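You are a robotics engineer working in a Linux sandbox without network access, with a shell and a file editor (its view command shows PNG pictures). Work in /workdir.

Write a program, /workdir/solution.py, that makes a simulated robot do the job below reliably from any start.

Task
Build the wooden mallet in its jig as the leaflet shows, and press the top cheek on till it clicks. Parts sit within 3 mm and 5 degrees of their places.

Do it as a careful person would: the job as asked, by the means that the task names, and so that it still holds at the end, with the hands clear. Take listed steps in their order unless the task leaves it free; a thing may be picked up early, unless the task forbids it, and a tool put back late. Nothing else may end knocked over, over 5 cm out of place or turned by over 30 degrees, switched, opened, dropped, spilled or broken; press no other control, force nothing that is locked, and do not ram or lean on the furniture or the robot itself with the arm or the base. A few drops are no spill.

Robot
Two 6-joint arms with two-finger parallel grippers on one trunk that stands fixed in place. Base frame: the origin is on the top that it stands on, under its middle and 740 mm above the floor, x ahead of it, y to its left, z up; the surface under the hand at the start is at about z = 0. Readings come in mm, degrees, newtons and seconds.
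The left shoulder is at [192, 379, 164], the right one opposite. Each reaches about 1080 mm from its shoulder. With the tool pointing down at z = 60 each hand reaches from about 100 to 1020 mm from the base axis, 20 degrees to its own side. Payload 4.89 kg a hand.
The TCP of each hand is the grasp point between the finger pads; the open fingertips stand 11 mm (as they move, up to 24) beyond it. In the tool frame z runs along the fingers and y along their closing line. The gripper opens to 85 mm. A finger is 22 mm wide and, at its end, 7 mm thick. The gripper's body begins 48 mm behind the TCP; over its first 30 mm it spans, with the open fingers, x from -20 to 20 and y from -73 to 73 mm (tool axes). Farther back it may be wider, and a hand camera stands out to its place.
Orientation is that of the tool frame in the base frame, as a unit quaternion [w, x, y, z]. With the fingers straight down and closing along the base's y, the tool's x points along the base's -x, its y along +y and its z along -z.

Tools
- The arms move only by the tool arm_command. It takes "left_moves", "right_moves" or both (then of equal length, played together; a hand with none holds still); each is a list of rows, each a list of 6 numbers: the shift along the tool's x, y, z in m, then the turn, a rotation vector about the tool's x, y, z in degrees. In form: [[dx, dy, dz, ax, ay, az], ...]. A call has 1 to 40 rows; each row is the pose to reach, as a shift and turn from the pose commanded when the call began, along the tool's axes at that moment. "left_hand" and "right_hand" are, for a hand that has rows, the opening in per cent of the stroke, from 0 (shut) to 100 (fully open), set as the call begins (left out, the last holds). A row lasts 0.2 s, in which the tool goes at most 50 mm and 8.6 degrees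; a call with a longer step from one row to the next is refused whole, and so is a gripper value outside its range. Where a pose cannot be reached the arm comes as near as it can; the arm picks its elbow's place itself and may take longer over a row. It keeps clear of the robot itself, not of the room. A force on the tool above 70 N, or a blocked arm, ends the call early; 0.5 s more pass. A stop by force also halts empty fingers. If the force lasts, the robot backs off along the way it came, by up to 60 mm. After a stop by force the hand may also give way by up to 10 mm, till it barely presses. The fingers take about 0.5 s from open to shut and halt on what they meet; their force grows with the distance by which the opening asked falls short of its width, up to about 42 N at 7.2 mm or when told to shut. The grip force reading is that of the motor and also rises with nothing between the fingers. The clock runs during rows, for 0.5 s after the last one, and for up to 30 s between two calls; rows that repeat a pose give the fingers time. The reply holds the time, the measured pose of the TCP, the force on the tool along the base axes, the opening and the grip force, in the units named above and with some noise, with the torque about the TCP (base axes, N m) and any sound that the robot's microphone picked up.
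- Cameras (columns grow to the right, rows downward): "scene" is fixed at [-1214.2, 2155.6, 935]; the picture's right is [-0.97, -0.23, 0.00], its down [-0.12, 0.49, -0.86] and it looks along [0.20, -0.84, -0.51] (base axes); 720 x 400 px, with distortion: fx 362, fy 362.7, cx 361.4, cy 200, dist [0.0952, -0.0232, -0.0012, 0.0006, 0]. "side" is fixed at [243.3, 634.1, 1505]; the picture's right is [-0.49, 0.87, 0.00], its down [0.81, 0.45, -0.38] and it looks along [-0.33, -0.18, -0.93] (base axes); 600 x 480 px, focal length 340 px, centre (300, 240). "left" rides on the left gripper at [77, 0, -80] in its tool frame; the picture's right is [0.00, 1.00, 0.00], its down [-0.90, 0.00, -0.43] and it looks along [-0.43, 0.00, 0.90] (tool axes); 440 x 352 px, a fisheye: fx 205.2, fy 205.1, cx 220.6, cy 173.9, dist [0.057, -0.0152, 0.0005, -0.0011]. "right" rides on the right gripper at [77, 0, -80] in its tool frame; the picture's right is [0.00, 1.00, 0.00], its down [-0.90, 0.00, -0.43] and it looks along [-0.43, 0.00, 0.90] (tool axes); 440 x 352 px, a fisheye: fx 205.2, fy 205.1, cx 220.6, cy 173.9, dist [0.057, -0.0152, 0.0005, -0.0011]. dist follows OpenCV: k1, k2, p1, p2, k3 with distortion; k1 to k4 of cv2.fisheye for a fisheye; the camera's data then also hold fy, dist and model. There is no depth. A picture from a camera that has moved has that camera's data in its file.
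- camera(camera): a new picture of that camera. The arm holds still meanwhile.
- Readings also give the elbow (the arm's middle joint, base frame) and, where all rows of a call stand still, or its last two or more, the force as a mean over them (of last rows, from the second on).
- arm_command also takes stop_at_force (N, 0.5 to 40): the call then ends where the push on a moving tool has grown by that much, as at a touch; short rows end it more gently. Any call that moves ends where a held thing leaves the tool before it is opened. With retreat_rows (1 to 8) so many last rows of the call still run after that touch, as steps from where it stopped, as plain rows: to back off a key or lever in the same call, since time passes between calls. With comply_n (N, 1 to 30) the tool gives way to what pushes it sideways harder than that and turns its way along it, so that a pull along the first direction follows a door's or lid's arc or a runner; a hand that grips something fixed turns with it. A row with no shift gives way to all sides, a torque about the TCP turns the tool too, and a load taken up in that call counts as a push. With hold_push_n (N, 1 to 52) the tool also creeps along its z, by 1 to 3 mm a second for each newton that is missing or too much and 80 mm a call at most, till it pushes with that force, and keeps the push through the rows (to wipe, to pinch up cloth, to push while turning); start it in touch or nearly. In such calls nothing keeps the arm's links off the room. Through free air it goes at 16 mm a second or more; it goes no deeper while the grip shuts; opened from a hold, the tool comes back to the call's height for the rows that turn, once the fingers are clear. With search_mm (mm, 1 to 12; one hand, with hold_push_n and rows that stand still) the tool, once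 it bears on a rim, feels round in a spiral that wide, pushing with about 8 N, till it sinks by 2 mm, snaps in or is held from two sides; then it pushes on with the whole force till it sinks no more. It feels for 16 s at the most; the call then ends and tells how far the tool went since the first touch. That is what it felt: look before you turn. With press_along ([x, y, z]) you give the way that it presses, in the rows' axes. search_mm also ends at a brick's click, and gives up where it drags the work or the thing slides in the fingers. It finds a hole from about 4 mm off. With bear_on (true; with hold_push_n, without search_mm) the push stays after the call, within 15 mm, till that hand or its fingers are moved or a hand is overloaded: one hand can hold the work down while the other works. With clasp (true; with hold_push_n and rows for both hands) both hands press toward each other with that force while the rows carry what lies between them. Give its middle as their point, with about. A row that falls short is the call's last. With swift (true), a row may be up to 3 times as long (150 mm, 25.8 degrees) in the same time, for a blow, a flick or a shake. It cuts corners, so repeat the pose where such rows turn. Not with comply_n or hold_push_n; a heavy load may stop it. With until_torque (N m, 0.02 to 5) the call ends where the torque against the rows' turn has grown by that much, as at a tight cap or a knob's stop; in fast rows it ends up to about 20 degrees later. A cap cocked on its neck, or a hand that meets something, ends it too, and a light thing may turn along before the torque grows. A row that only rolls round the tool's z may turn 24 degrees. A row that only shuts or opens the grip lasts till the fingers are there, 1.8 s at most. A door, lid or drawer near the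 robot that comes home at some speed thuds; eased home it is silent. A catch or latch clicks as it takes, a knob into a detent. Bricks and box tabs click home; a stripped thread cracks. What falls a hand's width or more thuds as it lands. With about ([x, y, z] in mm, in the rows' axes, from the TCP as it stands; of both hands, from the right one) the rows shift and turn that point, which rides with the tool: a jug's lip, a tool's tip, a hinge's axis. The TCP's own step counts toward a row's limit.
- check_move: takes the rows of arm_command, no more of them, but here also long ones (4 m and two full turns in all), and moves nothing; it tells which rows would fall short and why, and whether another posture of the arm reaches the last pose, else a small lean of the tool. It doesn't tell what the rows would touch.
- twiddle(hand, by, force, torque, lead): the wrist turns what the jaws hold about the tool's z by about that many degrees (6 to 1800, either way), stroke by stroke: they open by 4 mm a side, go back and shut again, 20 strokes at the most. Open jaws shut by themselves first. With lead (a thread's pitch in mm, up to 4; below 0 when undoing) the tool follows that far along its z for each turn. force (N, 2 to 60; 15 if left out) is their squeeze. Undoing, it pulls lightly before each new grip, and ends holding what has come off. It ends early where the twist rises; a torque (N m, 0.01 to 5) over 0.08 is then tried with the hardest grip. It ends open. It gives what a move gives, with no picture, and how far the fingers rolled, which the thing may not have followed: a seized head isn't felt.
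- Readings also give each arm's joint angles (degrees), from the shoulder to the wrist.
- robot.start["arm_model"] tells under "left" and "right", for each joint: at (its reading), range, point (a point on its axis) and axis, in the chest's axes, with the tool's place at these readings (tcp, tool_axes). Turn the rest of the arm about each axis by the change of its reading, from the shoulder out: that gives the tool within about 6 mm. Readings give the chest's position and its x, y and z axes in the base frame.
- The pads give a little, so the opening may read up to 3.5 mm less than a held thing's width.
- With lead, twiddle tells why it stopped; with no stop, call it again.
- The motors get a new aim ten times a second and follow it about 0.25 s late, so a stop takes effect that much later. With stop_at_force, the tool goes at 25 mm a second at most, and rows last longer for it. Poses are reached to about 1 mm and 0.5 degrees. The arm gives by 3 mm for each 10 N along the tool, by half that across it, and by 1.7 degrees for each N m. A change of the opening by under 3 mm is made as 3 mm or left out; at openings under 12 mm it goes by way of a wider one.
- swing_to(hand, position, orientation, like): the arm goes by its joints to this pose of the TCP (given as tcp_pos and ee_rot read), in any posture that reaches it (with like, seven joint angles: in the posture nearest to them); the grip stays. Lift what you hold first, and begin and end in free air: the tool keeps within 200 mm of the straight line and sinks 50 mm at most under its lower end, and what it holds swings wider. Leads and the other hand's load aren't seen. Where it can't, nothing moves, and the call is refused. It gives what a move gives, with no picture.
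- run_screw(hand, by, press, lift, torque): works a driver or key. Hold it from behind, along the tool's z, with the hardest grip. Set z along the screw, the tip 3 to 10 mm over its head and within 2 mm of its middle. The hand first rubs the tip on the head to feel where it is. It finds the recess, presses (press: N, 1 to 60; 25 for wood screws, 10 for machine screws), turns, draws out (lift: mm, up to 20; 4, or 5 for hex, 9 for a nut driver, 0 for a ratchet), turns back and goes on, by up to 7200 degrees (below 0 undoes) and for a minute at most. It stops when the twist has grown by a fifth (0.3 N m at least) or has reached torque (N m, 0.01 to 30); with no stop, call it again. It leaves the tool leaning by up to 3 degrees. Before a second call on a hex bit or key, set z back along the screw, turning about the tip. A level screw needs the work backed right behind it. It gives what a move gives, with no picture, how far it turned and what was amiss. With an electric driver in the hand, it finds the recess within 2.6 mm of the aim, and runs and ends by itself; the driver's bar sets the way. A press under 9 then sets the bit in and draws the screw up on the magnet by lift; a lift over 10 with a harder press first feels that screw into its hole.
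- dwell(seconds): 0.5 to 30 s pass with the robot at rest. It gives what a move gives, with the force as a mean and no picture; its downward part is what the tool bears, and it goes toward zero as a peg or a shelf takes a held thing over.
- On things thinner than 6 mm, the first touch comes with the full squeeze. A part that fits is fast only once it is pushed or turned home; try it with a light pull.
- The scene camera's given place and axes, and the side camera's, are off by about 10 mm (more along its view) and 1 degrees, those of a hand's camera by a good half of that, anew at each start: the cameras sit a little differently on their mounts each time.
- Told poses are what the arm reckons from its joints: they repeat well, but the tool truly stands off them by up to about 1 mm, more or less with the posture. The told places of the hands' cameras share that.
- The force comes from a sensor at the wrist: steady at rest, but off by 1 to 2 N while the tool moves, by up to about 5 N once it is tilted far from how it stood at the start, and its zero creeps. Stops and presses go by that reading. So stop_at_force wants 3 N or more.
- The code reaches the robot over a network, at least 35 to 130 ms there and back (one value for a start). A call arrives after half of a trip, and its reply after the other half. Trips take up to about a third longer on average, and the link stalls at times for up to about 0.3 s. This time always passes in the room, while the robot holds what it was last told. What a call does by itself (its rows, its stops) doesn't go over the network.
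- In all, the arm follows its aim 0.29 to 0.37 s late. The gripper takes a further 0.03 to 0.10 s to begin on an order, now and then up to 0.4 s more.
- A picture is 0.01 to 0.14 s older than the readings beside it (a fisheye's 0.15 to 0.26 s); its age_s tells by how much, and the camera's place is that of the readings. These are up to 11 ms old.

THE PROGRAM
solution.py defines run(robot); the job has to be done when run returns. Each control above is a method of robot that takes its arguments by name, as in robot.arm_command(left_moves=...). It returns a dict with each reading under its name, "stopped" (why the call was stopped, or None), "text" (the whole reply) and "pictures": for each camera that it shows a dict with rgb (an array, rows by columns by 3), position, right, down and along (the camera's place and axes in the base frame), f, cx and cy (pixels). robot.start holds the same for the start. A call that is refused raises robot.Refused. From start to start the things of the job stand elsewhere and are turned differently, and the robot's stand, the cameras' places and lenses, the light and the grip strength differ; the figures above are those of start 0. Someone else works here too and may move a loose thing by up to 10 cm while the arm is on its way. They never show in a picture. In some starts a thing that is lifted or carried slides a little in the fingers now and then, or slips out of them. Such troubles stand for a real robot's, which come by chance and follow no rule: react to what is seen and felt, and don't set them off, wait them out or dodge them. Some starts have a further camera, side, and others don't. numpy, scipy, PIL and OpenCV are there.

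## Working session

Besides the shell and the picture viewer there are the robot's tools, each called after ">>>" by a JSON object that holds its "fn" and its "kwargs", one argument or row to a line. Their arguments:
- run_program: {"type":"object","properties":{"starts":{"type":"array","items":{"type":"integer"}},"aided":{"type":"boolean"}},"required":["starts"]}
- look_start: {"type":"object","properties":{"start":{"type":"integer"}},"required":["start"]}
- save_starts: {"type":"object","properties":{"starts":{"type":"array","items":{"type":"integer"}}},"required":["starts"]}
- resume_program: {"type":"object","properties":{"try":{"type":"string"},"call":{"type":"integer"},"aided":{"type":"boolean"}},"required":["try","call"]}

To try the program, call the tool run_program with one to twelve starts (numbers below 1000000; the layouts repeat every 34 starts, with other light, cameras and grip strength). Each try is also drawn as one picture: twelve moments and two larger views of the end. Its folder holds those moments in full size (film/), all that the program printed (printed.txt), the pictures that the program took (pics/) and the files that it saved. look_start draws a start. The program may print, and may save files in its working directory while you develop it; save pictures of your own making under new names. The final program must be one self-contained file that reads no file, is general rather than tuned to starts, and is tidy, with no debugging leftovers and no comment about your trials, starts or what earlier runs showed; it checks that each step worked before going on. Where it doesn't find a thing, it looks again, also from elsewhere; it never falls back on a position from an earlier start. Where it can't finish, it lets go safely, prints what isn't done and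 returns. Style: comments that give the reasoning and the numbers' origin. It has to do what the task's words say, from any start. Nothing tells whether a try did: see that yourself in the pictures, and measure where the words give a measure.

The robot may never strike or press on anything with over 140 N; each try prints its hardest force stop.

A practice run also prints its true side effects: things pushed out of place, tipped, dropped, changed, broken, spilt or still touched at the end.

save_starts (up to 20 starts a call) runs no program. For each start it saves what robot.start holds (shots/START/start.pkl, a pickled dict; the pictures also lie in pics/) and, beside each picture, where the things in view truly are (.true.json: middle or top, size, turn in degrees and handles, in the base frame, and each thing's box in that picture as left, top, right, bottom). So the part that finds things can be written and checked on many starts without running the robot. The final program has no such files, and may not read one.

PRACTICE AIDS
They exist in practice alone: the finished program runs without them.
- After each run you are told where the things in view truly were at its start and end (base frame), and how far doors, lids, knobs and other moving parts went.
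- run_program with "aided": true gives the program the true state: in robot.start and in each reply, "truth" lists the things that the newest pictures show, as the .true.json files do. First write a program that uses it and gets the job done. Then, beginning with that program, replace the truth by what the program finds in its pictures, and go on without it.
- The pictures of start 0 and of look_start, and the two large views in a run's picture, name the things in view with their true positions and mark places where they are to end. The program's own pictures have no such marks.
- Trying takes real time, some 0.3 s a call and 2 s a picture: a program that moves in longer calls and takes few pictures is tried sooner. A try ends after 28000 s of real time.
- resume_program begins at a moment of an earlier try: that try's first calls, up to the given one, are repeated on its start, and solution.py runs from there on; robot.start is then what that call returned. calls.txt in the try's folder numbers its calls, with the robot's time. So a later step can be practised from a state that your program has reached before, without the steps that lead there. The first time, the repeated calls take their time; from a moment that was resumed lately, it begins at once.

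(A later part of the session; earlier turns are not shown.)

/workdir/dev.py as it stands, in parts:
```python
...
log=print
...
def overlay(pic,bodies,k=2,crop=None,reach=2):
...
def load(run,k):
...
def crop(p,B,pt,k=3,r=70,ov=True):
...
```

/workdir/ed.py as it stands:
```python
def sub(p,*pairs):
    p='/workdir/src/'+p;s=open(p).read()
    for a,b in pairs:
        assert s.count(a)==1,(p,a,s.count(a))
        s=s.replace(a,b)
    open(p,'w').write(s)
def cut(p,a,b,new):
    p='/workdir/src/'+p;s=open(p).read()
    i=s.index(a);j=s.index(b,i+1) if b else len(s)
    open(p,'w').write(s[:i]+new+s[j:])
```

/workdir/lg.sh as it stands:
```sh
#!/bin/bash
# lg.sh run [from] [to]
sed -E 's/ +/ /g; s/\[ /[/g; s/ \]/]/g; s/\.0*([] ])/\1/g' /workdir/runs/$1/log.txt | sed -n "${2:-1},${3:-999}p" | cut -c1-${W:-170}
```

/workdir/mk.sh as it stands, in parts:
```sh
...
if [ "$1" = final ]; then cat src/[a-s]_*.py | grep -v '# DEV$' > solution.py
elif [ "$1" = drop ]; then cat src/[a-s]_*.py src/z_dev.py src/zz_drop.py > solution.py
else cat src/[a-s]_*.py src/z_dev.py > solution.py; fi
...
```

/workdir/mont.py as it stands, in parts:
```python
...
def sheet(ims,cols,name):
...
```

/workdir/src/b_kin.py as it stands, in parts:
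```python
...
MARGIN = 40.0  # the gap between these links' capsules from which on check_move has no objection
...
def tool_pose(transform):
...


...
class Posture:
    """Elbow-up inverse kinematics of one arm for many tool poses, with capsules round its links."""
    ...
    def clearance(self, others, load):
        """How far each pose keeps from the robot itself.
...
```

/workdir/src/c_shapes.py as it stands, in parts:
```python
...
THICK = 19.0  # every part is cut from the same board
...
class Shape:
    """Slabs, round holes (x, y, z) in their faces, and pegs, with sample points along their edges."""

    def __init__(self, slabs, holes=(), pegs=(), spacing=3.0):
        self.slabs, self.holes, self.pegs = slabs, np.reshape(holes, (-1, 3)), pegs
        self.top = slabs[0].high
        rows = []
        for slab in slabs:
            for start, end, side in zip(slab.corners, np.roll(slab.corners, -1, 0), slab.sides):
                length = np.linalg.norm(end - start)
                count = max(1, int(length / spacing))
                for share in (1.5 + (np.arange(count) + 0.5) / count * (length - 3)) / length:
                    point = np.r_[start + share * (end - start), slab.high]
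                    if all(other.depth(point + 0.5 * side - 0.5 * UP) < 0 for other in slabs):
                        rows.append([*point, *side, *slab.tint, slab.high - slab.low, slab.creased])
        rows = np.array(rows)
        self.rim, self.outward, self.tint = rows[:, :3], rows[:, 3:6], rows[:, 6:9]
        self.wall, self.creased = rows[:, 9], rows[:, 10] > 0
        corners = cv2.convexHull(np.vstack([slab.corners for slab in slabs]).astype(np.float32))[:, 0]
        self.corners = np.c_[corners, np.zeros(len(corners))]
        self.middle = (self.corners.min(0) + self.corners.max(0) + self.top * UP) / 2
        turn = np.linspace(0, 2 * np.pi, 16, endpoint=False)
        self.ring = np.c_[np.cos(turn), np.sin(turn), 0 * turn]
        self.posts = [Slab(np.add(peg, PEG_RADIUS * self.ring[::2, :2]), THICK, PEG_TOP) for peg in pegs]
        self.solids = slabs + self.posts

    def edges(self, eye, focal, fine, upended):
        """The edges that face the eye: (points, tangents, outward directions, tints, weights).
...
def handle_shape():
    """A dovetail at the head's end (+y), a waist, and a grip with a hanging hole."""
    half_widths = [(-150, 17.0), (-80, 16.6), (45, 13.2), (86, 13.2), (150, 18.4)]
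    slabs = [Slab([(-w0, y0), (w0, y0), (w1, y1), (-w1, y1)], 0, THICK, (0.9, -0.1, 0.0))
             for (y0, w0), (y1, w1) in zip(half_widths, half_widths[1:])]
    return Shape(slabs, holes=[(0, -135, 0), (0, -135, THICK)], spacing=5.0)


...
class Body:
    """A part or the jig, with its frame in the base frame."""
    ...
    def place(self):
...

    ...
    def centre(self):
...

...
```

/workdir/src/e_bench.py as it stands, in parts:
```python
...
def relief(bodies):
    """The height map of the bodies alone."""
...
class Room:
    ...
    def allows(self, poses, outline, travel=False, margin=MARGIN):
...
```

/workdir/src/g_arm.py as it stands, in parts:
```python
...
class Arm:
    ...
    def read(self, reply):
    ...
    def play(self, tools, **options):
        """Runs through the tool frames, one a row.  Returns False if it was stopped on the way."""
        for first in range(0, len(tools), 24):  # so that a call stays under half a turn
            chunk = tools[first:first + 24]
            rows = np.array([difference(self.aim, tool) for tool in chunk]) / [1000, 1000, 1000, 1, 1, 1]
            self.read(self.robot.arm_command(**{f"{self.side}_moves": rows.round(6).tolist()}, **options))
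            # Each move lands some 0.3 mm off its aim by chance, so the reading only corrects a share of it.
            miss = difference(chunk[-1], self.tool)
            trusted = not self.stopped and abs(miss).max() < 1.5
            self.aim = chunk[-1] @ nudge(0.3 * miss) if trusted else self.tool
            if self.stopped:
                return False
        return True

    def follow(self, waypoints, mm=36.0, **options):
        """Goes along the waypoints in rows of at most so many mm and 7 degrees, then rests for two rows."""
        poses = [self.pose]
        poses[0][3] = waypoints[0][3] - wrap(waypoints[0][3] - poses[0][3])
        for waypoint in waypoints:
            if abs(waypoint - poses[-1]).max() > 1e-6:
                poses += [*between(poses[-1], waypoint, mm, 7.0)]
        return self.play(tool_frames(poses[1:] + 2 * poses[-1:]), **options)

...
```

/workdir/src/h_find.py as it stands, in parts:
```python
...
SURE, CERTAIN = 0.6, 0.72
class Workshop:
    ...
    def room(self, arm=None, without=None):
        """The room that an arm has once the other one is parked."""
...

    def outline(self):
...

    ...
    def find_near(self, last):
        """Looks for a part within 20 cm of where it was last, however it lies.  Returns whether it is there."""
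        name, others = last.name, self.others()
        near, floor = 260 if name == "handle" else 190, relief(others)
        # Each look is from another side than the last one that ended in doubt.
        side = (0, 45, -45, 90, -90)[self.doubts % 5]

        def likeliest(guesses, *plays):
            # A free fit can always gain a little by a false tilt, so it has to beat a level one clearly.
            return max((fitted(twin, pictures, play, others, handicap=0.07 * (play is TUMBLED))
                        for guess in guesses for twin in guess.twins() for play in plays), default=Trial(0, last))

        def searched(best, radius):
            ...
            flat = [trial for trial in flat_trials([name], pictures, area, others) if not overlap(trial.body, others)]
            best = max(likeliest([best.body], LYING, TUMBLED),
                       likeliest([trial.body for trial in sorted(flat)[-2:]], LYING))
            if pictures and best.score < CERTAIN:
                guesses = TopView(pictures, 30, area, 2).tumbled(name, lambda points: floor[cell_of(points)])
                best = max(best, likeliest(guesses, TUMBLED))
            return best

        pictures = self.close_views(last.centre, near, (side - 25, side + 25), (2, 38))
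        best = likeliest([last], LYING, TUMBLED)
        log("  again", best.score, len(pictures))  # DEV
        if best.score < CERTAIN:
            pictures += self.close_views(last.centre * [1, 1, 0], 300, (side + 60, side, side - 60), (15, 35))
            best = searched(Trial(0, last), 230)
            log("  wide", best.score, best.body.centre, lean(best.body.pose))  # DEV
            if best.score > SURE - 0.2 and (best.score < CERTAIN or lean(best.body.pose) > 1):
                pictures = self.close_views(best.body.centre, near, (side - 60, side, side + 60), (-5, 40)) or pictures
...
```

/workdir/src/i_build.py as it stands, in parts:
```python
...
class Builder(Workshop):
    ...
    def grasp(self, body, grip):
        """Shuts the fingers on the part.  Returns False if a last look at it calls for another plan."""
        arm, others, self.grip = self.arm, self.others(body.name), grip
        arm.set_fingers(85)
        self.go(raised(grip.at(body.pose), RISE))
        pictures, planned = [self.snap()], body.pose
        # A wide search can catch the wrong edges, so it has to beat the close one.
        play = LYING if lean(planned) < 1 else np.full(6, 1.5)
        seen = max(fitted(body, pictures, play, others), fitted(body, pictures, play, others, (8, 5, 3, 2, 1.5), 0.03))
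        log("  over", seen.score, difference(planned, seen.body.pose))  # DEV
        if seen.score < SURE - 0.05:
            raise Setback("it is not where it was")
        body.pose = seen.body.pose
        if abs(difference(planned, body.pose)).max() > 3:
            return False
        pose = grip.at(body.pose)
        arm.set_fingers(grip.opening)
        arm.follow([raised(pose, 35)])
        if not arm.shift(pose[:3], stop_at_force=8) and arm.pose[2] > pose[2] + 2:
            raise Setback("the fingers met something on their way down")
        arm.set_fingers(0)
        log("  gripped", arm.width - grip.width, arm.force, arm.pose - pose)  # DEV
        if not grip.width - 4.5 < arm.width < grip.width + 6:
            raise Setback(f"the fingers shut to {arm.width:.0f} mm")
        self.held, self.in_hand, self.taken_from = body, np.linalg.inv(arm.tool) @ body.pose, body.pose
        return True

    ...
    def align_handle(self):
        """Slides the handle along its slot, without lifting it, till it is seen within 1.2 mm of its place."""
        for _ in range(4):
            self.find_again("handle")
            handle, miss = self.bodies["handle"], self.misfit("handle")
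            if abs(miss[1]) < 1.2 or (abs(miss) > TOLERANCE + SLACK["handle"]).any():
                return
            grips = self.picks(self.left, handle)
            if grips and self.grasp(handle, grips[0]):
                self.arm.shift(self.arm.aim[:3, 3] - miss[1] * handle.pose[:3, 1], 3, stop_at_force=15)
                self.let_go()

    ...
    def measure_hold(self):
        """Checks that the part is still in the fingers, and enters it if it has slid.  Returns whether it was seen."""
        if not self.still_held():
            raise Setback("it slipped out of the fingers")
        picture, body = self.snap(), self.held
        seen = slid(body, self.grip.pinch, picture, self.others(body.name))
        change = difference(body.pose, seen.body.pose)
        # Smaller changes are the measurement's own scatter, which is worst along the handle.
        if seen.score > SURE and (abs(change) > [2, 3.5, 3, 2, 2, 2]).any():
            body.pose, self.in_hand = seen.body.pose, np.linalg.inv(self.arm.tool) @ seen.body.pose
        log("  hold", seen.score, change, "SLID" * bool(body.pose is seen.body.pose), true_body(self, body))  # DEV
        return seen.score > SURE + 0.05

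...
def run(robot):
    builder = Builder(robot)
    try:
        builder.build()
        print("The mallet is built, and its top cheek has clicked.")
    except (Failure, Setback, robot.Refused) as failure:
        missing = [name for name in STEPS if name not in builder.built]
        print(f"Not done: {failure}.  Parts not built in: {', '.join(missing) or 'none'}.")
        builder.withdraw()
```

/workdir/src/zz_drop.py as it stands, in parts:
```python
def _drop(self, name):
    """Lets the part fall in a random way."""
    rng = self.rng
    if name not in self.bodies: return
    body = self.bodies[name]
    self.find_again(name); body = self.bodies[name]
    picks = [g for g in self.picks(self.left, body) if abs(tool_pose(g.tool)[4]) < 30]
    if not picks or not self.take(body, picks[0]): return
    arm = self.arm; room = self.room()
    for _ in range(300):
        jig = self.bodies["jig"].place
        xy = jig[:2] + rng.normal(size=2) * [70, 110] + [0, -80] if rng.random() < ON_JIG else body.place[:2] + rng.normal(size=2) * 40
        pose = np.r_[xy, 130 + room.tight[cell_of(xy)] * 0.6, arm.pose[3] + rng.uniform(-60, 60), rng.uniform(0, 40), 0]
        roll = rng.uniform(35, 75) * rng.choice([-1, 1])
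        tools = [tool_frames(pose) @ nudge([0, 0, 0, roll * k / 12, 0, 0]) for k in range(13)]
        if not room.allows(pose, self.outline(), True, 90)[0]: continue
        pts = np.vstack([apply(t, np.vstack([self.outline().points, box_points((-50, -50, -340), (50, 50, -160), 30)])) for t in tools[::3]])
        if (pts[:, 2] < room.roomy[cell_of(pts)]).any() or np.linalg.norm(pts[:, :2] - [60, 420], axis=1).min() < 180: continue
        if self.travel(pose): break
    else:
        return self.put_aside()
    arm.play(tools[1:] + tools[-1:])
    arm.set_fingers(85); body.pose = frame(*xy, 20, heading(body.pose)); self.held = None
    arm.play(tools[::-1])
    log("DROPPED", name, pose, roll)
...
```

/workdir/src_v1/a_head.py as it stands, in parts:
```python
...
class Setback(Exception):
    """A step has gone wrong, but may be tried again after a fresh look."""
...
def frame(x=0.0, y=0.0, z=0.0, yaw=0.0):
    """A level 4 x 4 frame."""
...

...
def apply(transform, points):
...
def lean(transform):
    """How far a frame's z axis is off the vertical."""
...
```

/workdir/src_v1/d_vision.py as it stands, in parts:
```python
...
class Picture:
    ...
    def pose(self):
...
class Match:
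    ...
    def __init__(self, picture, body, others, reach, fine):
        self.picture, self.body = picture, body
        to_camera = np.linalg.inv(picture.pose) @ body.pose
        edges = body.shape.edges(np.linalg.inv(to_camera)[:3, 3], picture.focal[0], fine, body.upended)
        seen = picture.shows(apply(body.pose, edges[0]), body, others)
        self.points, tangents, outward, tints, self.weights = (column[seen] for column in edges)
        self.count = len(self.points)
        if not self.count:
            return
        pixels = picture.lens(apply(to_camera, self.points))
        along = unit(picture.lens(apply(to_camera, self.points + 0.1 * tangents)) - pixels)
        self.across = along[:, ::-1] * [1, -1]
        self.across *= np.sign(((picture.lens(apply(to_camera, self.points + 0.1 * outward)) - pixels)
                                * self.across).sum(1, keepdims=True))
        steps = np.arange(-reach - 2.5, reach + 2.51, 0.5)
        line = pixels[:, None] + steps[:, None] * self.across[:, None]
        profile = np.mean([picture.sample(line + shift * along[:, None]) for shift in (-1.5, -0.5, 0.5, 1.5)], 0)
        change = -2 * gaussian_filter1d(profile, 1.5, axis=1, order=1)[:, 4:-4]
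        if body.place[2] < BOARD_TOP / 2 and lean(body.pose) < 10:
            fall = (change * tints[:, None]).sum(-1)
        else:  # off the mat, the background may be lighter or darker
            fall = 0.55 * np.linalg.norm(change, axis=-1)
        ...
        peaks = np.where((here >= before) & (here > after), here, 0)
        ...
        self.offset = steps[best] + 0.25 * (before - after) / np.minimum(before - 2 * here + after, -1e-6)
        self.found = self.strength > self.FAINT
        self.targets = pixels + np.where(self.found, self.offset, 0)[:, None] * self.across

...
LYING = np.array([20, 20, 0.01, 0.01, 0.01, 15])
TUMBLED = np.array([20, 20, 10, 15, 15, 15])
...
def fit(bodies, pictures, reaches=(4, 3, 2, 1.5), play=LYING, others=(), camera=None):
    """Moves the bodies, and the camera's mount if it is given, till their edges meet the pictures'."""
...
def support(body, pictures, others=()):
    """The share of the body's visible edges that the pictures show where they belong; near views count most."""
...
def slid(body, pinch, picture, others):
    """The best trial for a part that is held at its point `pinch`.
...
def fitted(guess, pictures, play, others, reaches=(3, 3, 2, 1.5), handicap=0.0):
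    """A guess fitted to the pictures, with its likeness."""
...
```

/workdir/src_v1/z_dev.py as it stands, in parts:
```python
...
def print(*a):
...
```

```bash
cd /workdir; cat > /tmp/e.py <<'E'
from ed import *
sub('c_shapes.py',('[(-150, 17.0), (-80, 16.6), (45, 13.2), (86, 13.2), (150, 18.4)]','[(-150, 16.4), (-92, 16.3), (45, 12.6), (84, 12.6), (150, 18.2)]'),
('spacing=3.0):\n        self.slabs, self.holes, self.pegs = slabs, np.reshape(holes, (-1, 3)), pegs','spacing=3.0, glare=0.0):\n        self.slabs, self.holes, self.pegs, self.glare = slabs, np.reshape(holes, (-1, 3)), pegs, glare'),
('''with sample points along their edges."""''','''with sample points along their edges.

    A very pale thing looks bigger than it is, by `glare` pixels all round.
    """'''),
('(0, -135, THICK)], spacing=5.0)','(0, -135, THICK)], spacing=5.0, glare=0.5)'))
sub('d_vision.py',('        self.found = self.strength > self.FAINT\n','        self.offset -= body.shape.glare\n        self.found = self.strength > self.FAINT\n'))
E
./py /tmp/e.py; ./py /tmp/b.py 2>/dev/null | cut -c1-90; cat > /tmp/c.py <<'E'
from dev import *
import re
def tr(p,n='mallet handle'):
    T=p.truth;T=T['things'] if isinstance(T,dict) else T
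    return next(np.array(t['centre']) for t in T if t['name']==n)
E1=[];H=[]
for r in sorted(glob.glob('runs/01[89]_*')):
    run=r[5:];L=open(r+'/log.txt').read()
    for m in re.finditer(r'\[(\d+)\]\[(\d+)\]  again.*\n.*\n  misfit handle \[ *(\S+) +(\S+) +(\S+)',L):
        if abs(float(m[5]))>12:continue
        (p,B),(q,_)=load(run,int(m[1])),load(run,int(m[2]));o=list(B.values());t=tr(q)
        f=fitted(Body('handle',frame(*t[:2],31,0)),[p,q],LYING,o);g=fitted(f.body,[p,q],TUMBLED,o)
        E1.append([run[:3]=='019','top cheek' in B and B['top cheek'].place[2]>40,*(f.body.centre-t)[:2],f.score,g.score,g.body.centre[2]-40.5,lean(g.body.pose)])
    for m in re.finditer(r'\[(\d+)\]  hold',L):
        p,B=load(run,int(m[1]))
        if p.held!='handle':continue
        b=B['handle'];pinch=apply(np.linalg.inv(b.pose)@p.tool,[0,0,17])*[0,1,0]+[0,0,9.5]
        s=slid(b,pinch,p,[v for n,v in B.items() if n!='handle']);H.append([s.score,*((s.body.centre-tr(p)-[0,0,.5])@b.pose[:3,:3])])
E1=np.array(E1,float);H=np.array(H)
for a in (0,1):
  for c in (0,1):
    q=(E1[:,0]==a)&(E1[:,1]==c);print(a,c,q.sum(),E1[q,2:].mean(0),E1[q,2:].std(0))
print(len(H),H.mean(0),H.std(0),H.min(0),H.max(0))
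E
./py /tmp/c.py
```

```text
265
-137.5 sc0-0.9: n=0 nan | sc0.9-1.4: n=12 0.16 | sc1.4-3: n=3 -0.02 |
-112.5 sc0-0.9: n=0 nan | sc0.9-1.4: n=14 0.05 | sc1.4-3: n=8 -0.12 |
-87.5 sc0-0.9: n=0 nan | sc0.9-1.4: n=15 0.01 | sc1.4-3: n=8 -0.13 |
-62.5 sc0-0.9: n=0 nan | sc0.9-1.4: n=15 -0.07 | sc1.4-3: n=13 -0.07 |
-37.5 sc0-0.9: n=0 nan | sc0.9-1.4: n=15 0.04 | sc1.4-3: n=14 -0.07 |
-12.5 sc0-0.9: n=0 nan | sc0.9-1.4: n=15 -0.07 | sc1.4-3: n=8 -0.09 |
12.5 sc0-0.9: n=0 nan | sc0.9-1.4: n=15 0.03 | sc1.4-3: n=0 nan |
37.5 sc0-0.9: n=0 nan | sc0.9-1.4: n=15 0.03 | sc1.4-3: n=14 -0.02 |
62.5 sc0-0.9: n=0 nan | sc0.9-1.4: n=15 0.07 | sc1.4-3: n=12 0.09 |
87.5 sc0-0.9: n=0 nan | sc0.9-1.4: n=15 0.20 | sc1.4-3: n=6 -0.02 |
112.5 sc0-0.9: n=0 nan | sc0.9-1.4: n=12 0.15 | sc1.4-3: n=6 -0.02 |
137.5 sc0-0.9: n=0 nan | sc0.9-1.4: n=10 0.01 | sc1.4-3: n=5 -0.07 |
0 0 27 [ 0.37  0.15  0.82  0.86 -2.03  2.35] [0.42 1.05 0.02 0.02 0.33 1.55]
0 1 24 [0.48 1.78 0.86 0.87 1.1  2.98] [0.39 0.53 0.01 0.02 2.13 1.3 ]
1 0 12 [ 0.1  -0.98  0.71  0.81 -1.46  2.58] [0.69 0.69 0.09 0.04 1.25 2.12]
1 1 9 [ 0.22  0.97  0.75  0.81 -1.72  2.19] [0.45 0.96 0.06 0.05 0.73 1.65]
63 [ 0.91  0.36 -0.53 -1.89] [0.04 0.62 1.48 1.21] [ 0.84 -0.69 -4.23 -4.72] [0.98 3.77 4.3  0.43]
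```

```bash
cd /workdir; W=170 ./lg.sh 019_start85 | grep -A6 -F "[96]" | cut -c1-200; W=170 ./lg.sh 017_start22 | grep -A6 -F "[48]"; cat > /tmp/a.py <<'E'
from dev import *
ims=[]
for run,ks in (('019_start85',(96,97,98)),('017_start22',(48,49,51))):
    for k in ks:
        p,B=load(run,k);ims.append(overlay(p,[],1).copy())
sheet(ims,3,'m1.png')
E
./py /tmp/a.py
```

```text
[96] over 0.92 [-0.35 0.41 -0 0 0 -0.05]
 gripped -0.05 [0.9 0.8 -0.4] [0.18 -0.6 0.29 -0.07 -0.09 0.12]
[97] fresh 0.76 true [1 -0.8 -0.5] tilt 0
 way [394 397 54 -91 25 0] [448 362 130 -78 24 0] [448 362 130 -78 24 0]
DROPPED handle [447.64 362.17 130 -77.75 24.45 0] -50.66
[98][99] again 0.07 2
[100][101][102] wide 0.94 [438.67 383.55 9.5] 0.0
[48] fresh 0.95 true [0.6 0.3 0.5] tilt 180
 way [329 191 51 31 15] [282 150 130 -3 37] [282 150 130 -3 37]
 > 331.3 heard: thud
DROPPED near block [282.07 150.12 130 -3.15 37.37] 70.57
[49][50] again 0.02 2
[51][52][53] found 0.89 [275.13 102.01 0] 74.35 0 true [0.4 -0.2 0.5] tilt 180
 misfit near block [47.83 -462.98 -30.96 -0 0 74.36]
```

View /workdir/m1.png

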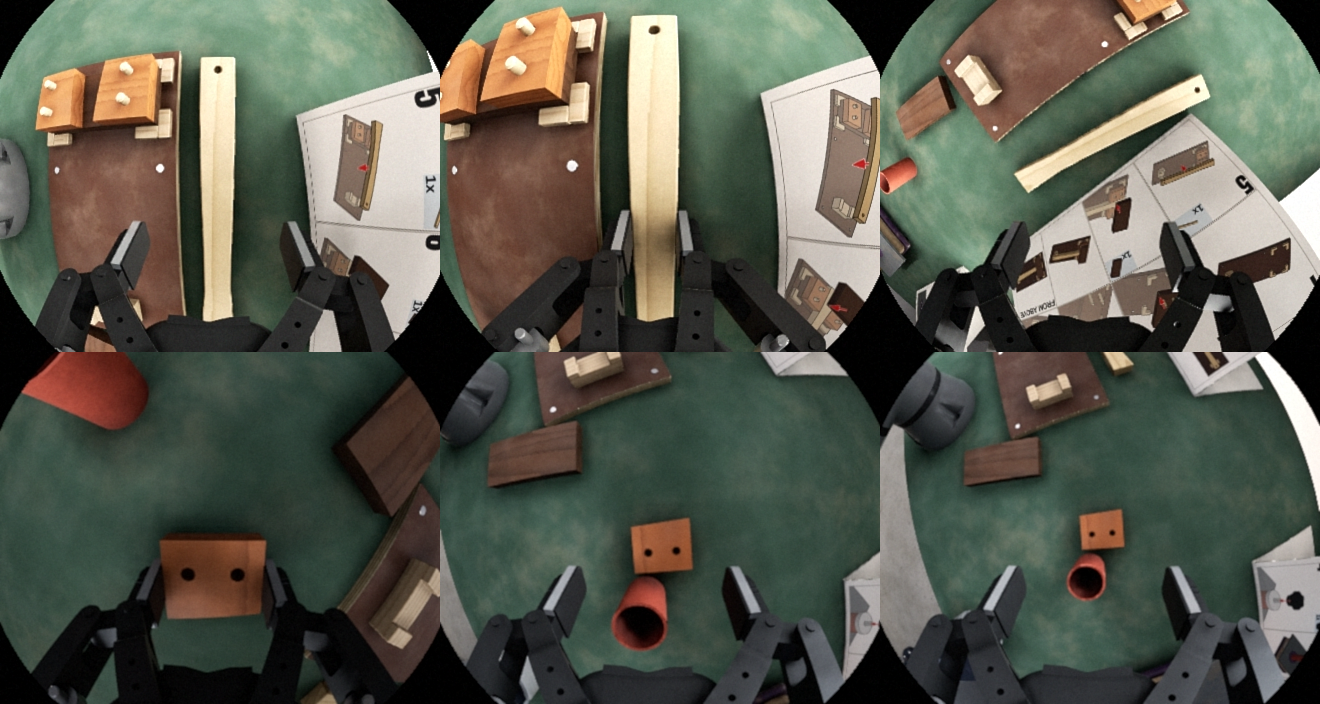

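```bash
cd /workdir; cat > /tmp/a.py <<'E'
from dev import *
import re
ims=[]
for run,k in (('019_start85',130),('019_start85',131),('019_start85',133),('019_start85',134)):
    p,B=load(run,k);o=list(B.values())
    h=Body('handle',frame(271.8,403,31,0));fit([h],[p],(3,2,1.5),LYING/10,o);B['handle']=h
    print(tool_pose(p.tool).round(),h.place,support(h,[p],o))
    if k<132: ims+= [overlay(p,[h],2,(40,0,400,300)),overlay(p,[],2,(40,0,400,300))]
sheet(ims,2,'m1.png')
E
./py /tmp/a.py
```

```text
[276. 400. 208. -30.   2.  -0.] [271.53 403.82  31.  ] 0.779098656807453
[368. 437. 173.  20.  38.   0.] [272.2  403.79  31.  ] 0.6106373788187914
[276. 390. 208. -32.   2.  -0.] [271.51 403.91  31.  ] 0.775216140735949
[371. 424. 173.  17.  38.  -0.] [272.24 404.37  31.  ] 0.6000344967125566
```

View /workdir/m1.png

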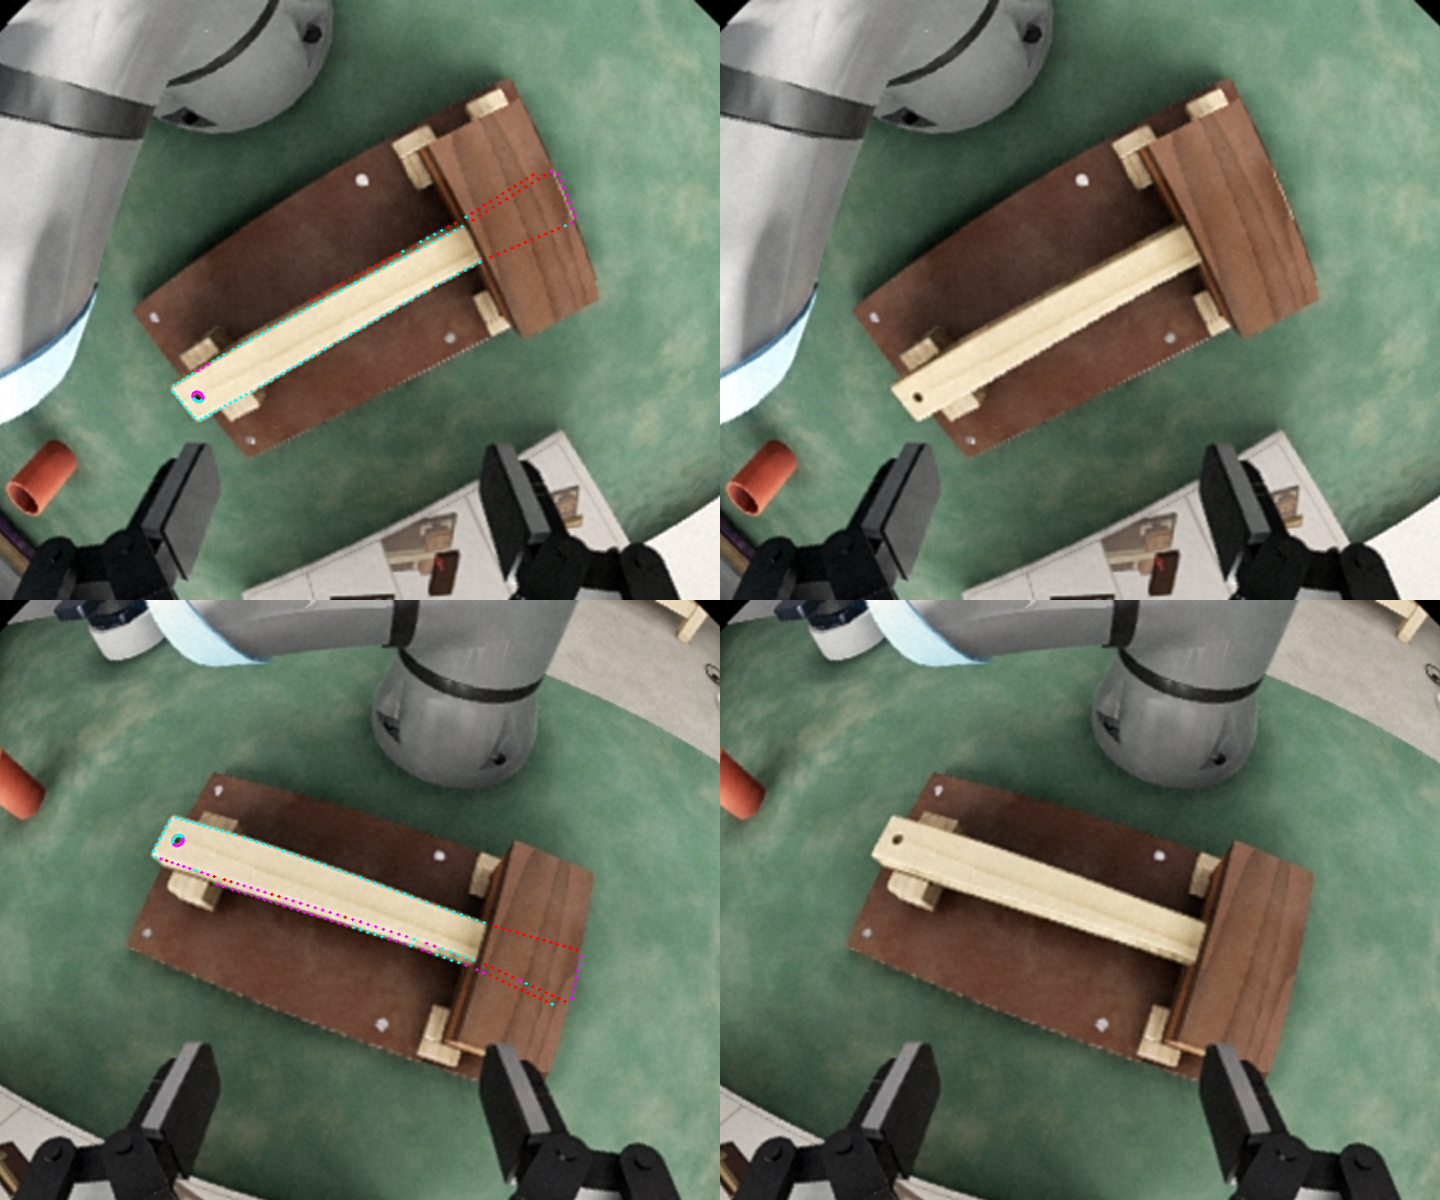

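```bash
cd /workdir; cat > /tmp/a.py <<'E'
from dev import *
ims=[]
for run,k,pt in (('019_start85',131,(272,270,45)),('019_start85',131,(272,440,45)),('019_start75',104,None),('019_start75',106,None),('019_start85',132,(272,460,45)),('019_start85',97,(393,530,10))):
    p,B=load(run,k)
    ims.append(crop(p,B,pt or (250,270,60),5,45,False))
sheet(ims,3,'m1.png')
E
./py /tmp/a.py
```

```text
(no output)
```

View /workdir/m1.png

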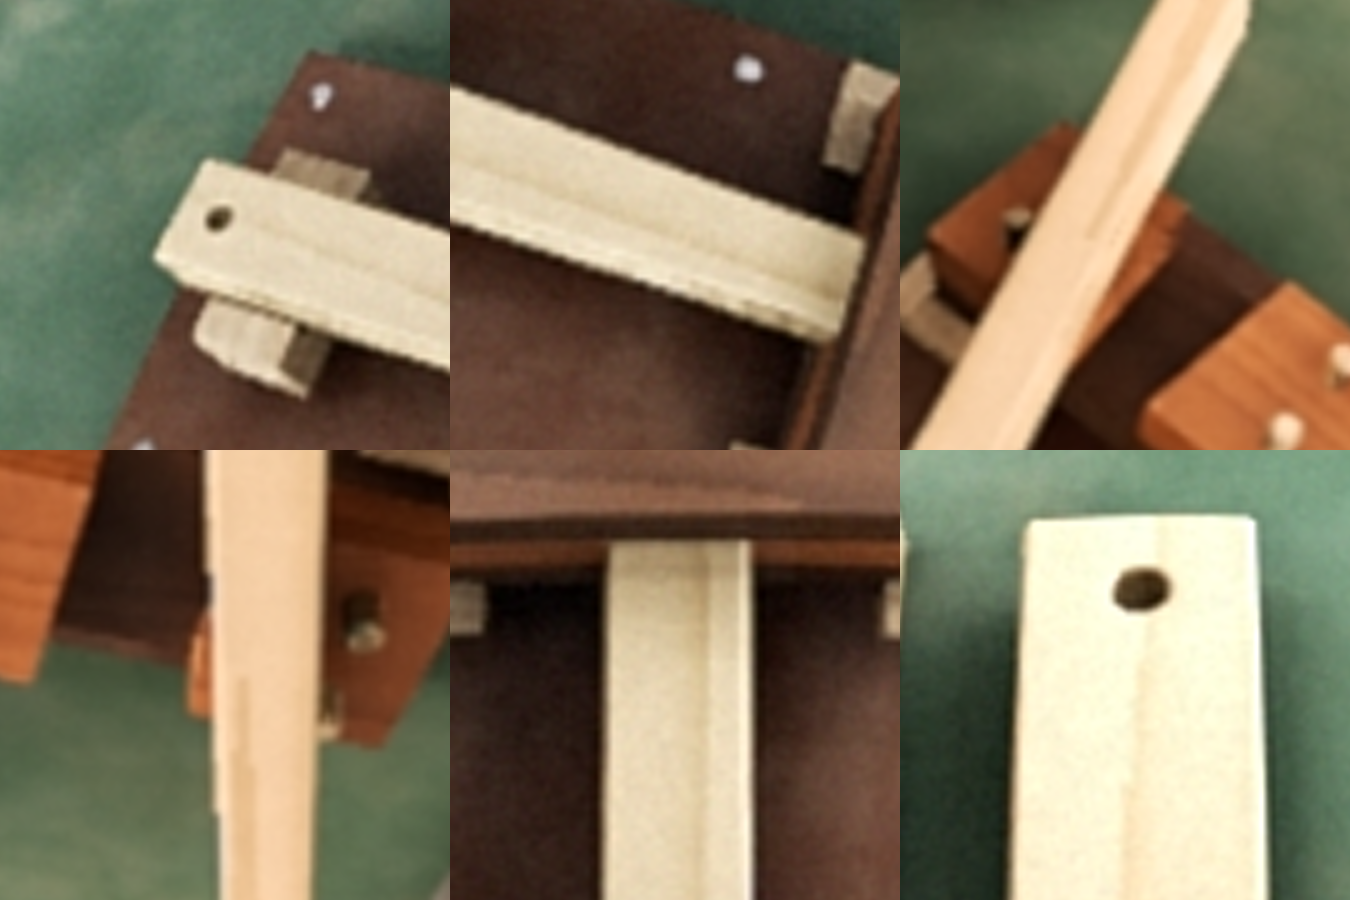

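```bash
cd /workdir; sed -i 's/runs\/01\[89\]_\*/runs\/018_*/; s/for a in (0,1)/for a in (0,)/' /tmp/c.py; for L in 150 149 148.5; do cat > /tmp/e.py <<E
from ed import *
import re
p='src/c_shapes.py';s=open(p).read()
s=re.sub(r'half_widths = .*','half_widths = [(-$L, 16.4), (-92, 16.3), (45, 12.6), (84, 12.6), ($L, 18.1)]',s);open(p,'w').write(s)
E
./py /tmp/e.py; ./py /tmp/c.py; done
```

```text
0 0 27 [ 0.36  0.14  0.82  0.86 -2.05  2.32] [0.42 1.05 0.02 0.02 0.31 1.57]
0 1 24 [0.48 1.78 0.86 0.87 1.1  2.98] [0.39 0.53 0.01 0.02 2.13 1.3 ]
38 [ 0.91  0.25 -0.85 -1.73] [0.04 0.42 1.47 1.17] [ 0.84 -0.63 -3.67 -4.13] [0.98 1.15 3.98 0.35]
0 0 27 [ 0.37 -0.25  0.86  0.86 -0.45  2.  ] [0.42 0.5  0.02 0.02 0.31 1.32]
0 1 24 [0.46 0.46 0.85 0.87 1.48 2.75] [0.39 0.48 0.02 0.02 2.23 0.85]
38 [ 0.9   0.25 -0.47 -1.88] [0.04 0.42 1.46 1.2 ] [ 0.83 -0.63 -2.58 -4.64] [0.98 1.2  4.23 0.33]
0 0 27 [ 0.36 -0.23  0.86  0.86  0.27  2.08] [0.42 0.49 0.02 0.02 0.29 1.09]
0 1 24 [ 0.46 -0.14  0.85  0.87  1.61  2.32] [0.39 0.46 0.02 0.02 2.37 0.9 ]
38 [ 0.9   0.25 -0.42 -1.9 ] [0.04 0.42 1.46 1.18] [ 0.82 -0.65 -2.97 -4.62] [0.98 1.2  4.31 0.33]
```

```bash
cd /workdir; cat > /tmp/e.py <<'E'
from ed import *
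sub('c_shapes.py',('[(-148.5, 16.4), (-92, 16.3), (45, 12.6), (84, 12.6), (148.5, 18.1)]','[(-148.7, 16.4), (-92, 16.3), (45, 12.6), (84, 12.6), (148.7, 18.1)]'),
('''"""A dovetail at the head's end (+y), a waist, and a grip with a hanging hole."""''','''"""A dovetail at the head's end (+y), a waist, and a grip with a hanging hole.

    These are the sizes of its top face, which chamfers make about 1 mm smaller all round than the 300 mm handle.
    """'''))
sub('h_find.py',('''        near, floor = 260 if name == "handle" else 190, relief(others)
''','''        # The long handle needs more distance, and shows its chamfered edges best from right above.
        near, tilts = (260, (18, 25)) if name == "handle" else (190, (2, 38))
        floor = relief(others)
'''),('(side - 25, side + 25), (2, 38))','(side - 30, side + 30), tilts)'))
sub('i_build.py',('''        seen = max(fitted(body, pictures, play, others), fitted(body, pictures, play, others, (8, 5, 3, 2, 1.5), 0.03))
''','''        seen = max(fitted(body, pictures, np.minimum(play, 1.5), others),
                   fitted(body, pictures, play, others, (8, 5, 3, 2, 1.5), handicap=0.03))
'''),
('''        # Smaller changes are the measurement's own scatter, which is worst along the handle.
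        if seen.score > SURE and (abs(change) > [2, 3.5, 3, 2, 2, 2]).any():''','''        # Smaller changes are the measurement's own scatter, which is worst for the handle.
        scatter = [2, 4, 4.5, 2, 2, 2] if body.name == "handle" else [2, 3, 3, 2, 2, 2]
        if seen.score > SURE and (abs(change) > scatter).any():'''),
('''is seen within 1.2 mm''','''is seen within 1.4 mm'''),('abs(miss[1]) < 1.2','abs(miss[1]) < 1.4'),
('except (Failure, Setback, robot.Refused) as failure','except (Failure, Setback) as failure'))
sub('g_arm.py',('''            self.read(self.robot.arm_command(**{f"{self.side}_moves": rows.round(6).tolist()}, **options))
''','''            try:
                self.read(self.robot.arm_command(**{f"{self.side}_moves": rows.round(6).tolist()}, **options))
            except self.robot.Refused as refusal:
                raise Setback(f"a move was refused ({refusal})") from refusal
'''),('so many mm and 7 degrees','so many mm and 6 degrees'),('mm, 7.0)','mm, 6.0)'))
sub('zz_drop.py',('''        if not room.allows(pose, self.outline(), True, 90)[0]: continue
''','''        if not room.allows(pose, self.outline(), True, 90)[0]: continue
        if Posture("left", [tool_pose(t) for t in tools]).clearance(room.others, self.outline().load).min() < MARGIN: continue
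'''))
E
./py /tmp/e.py; ./mk.sh drop
```

```text
1914 solution.py
```

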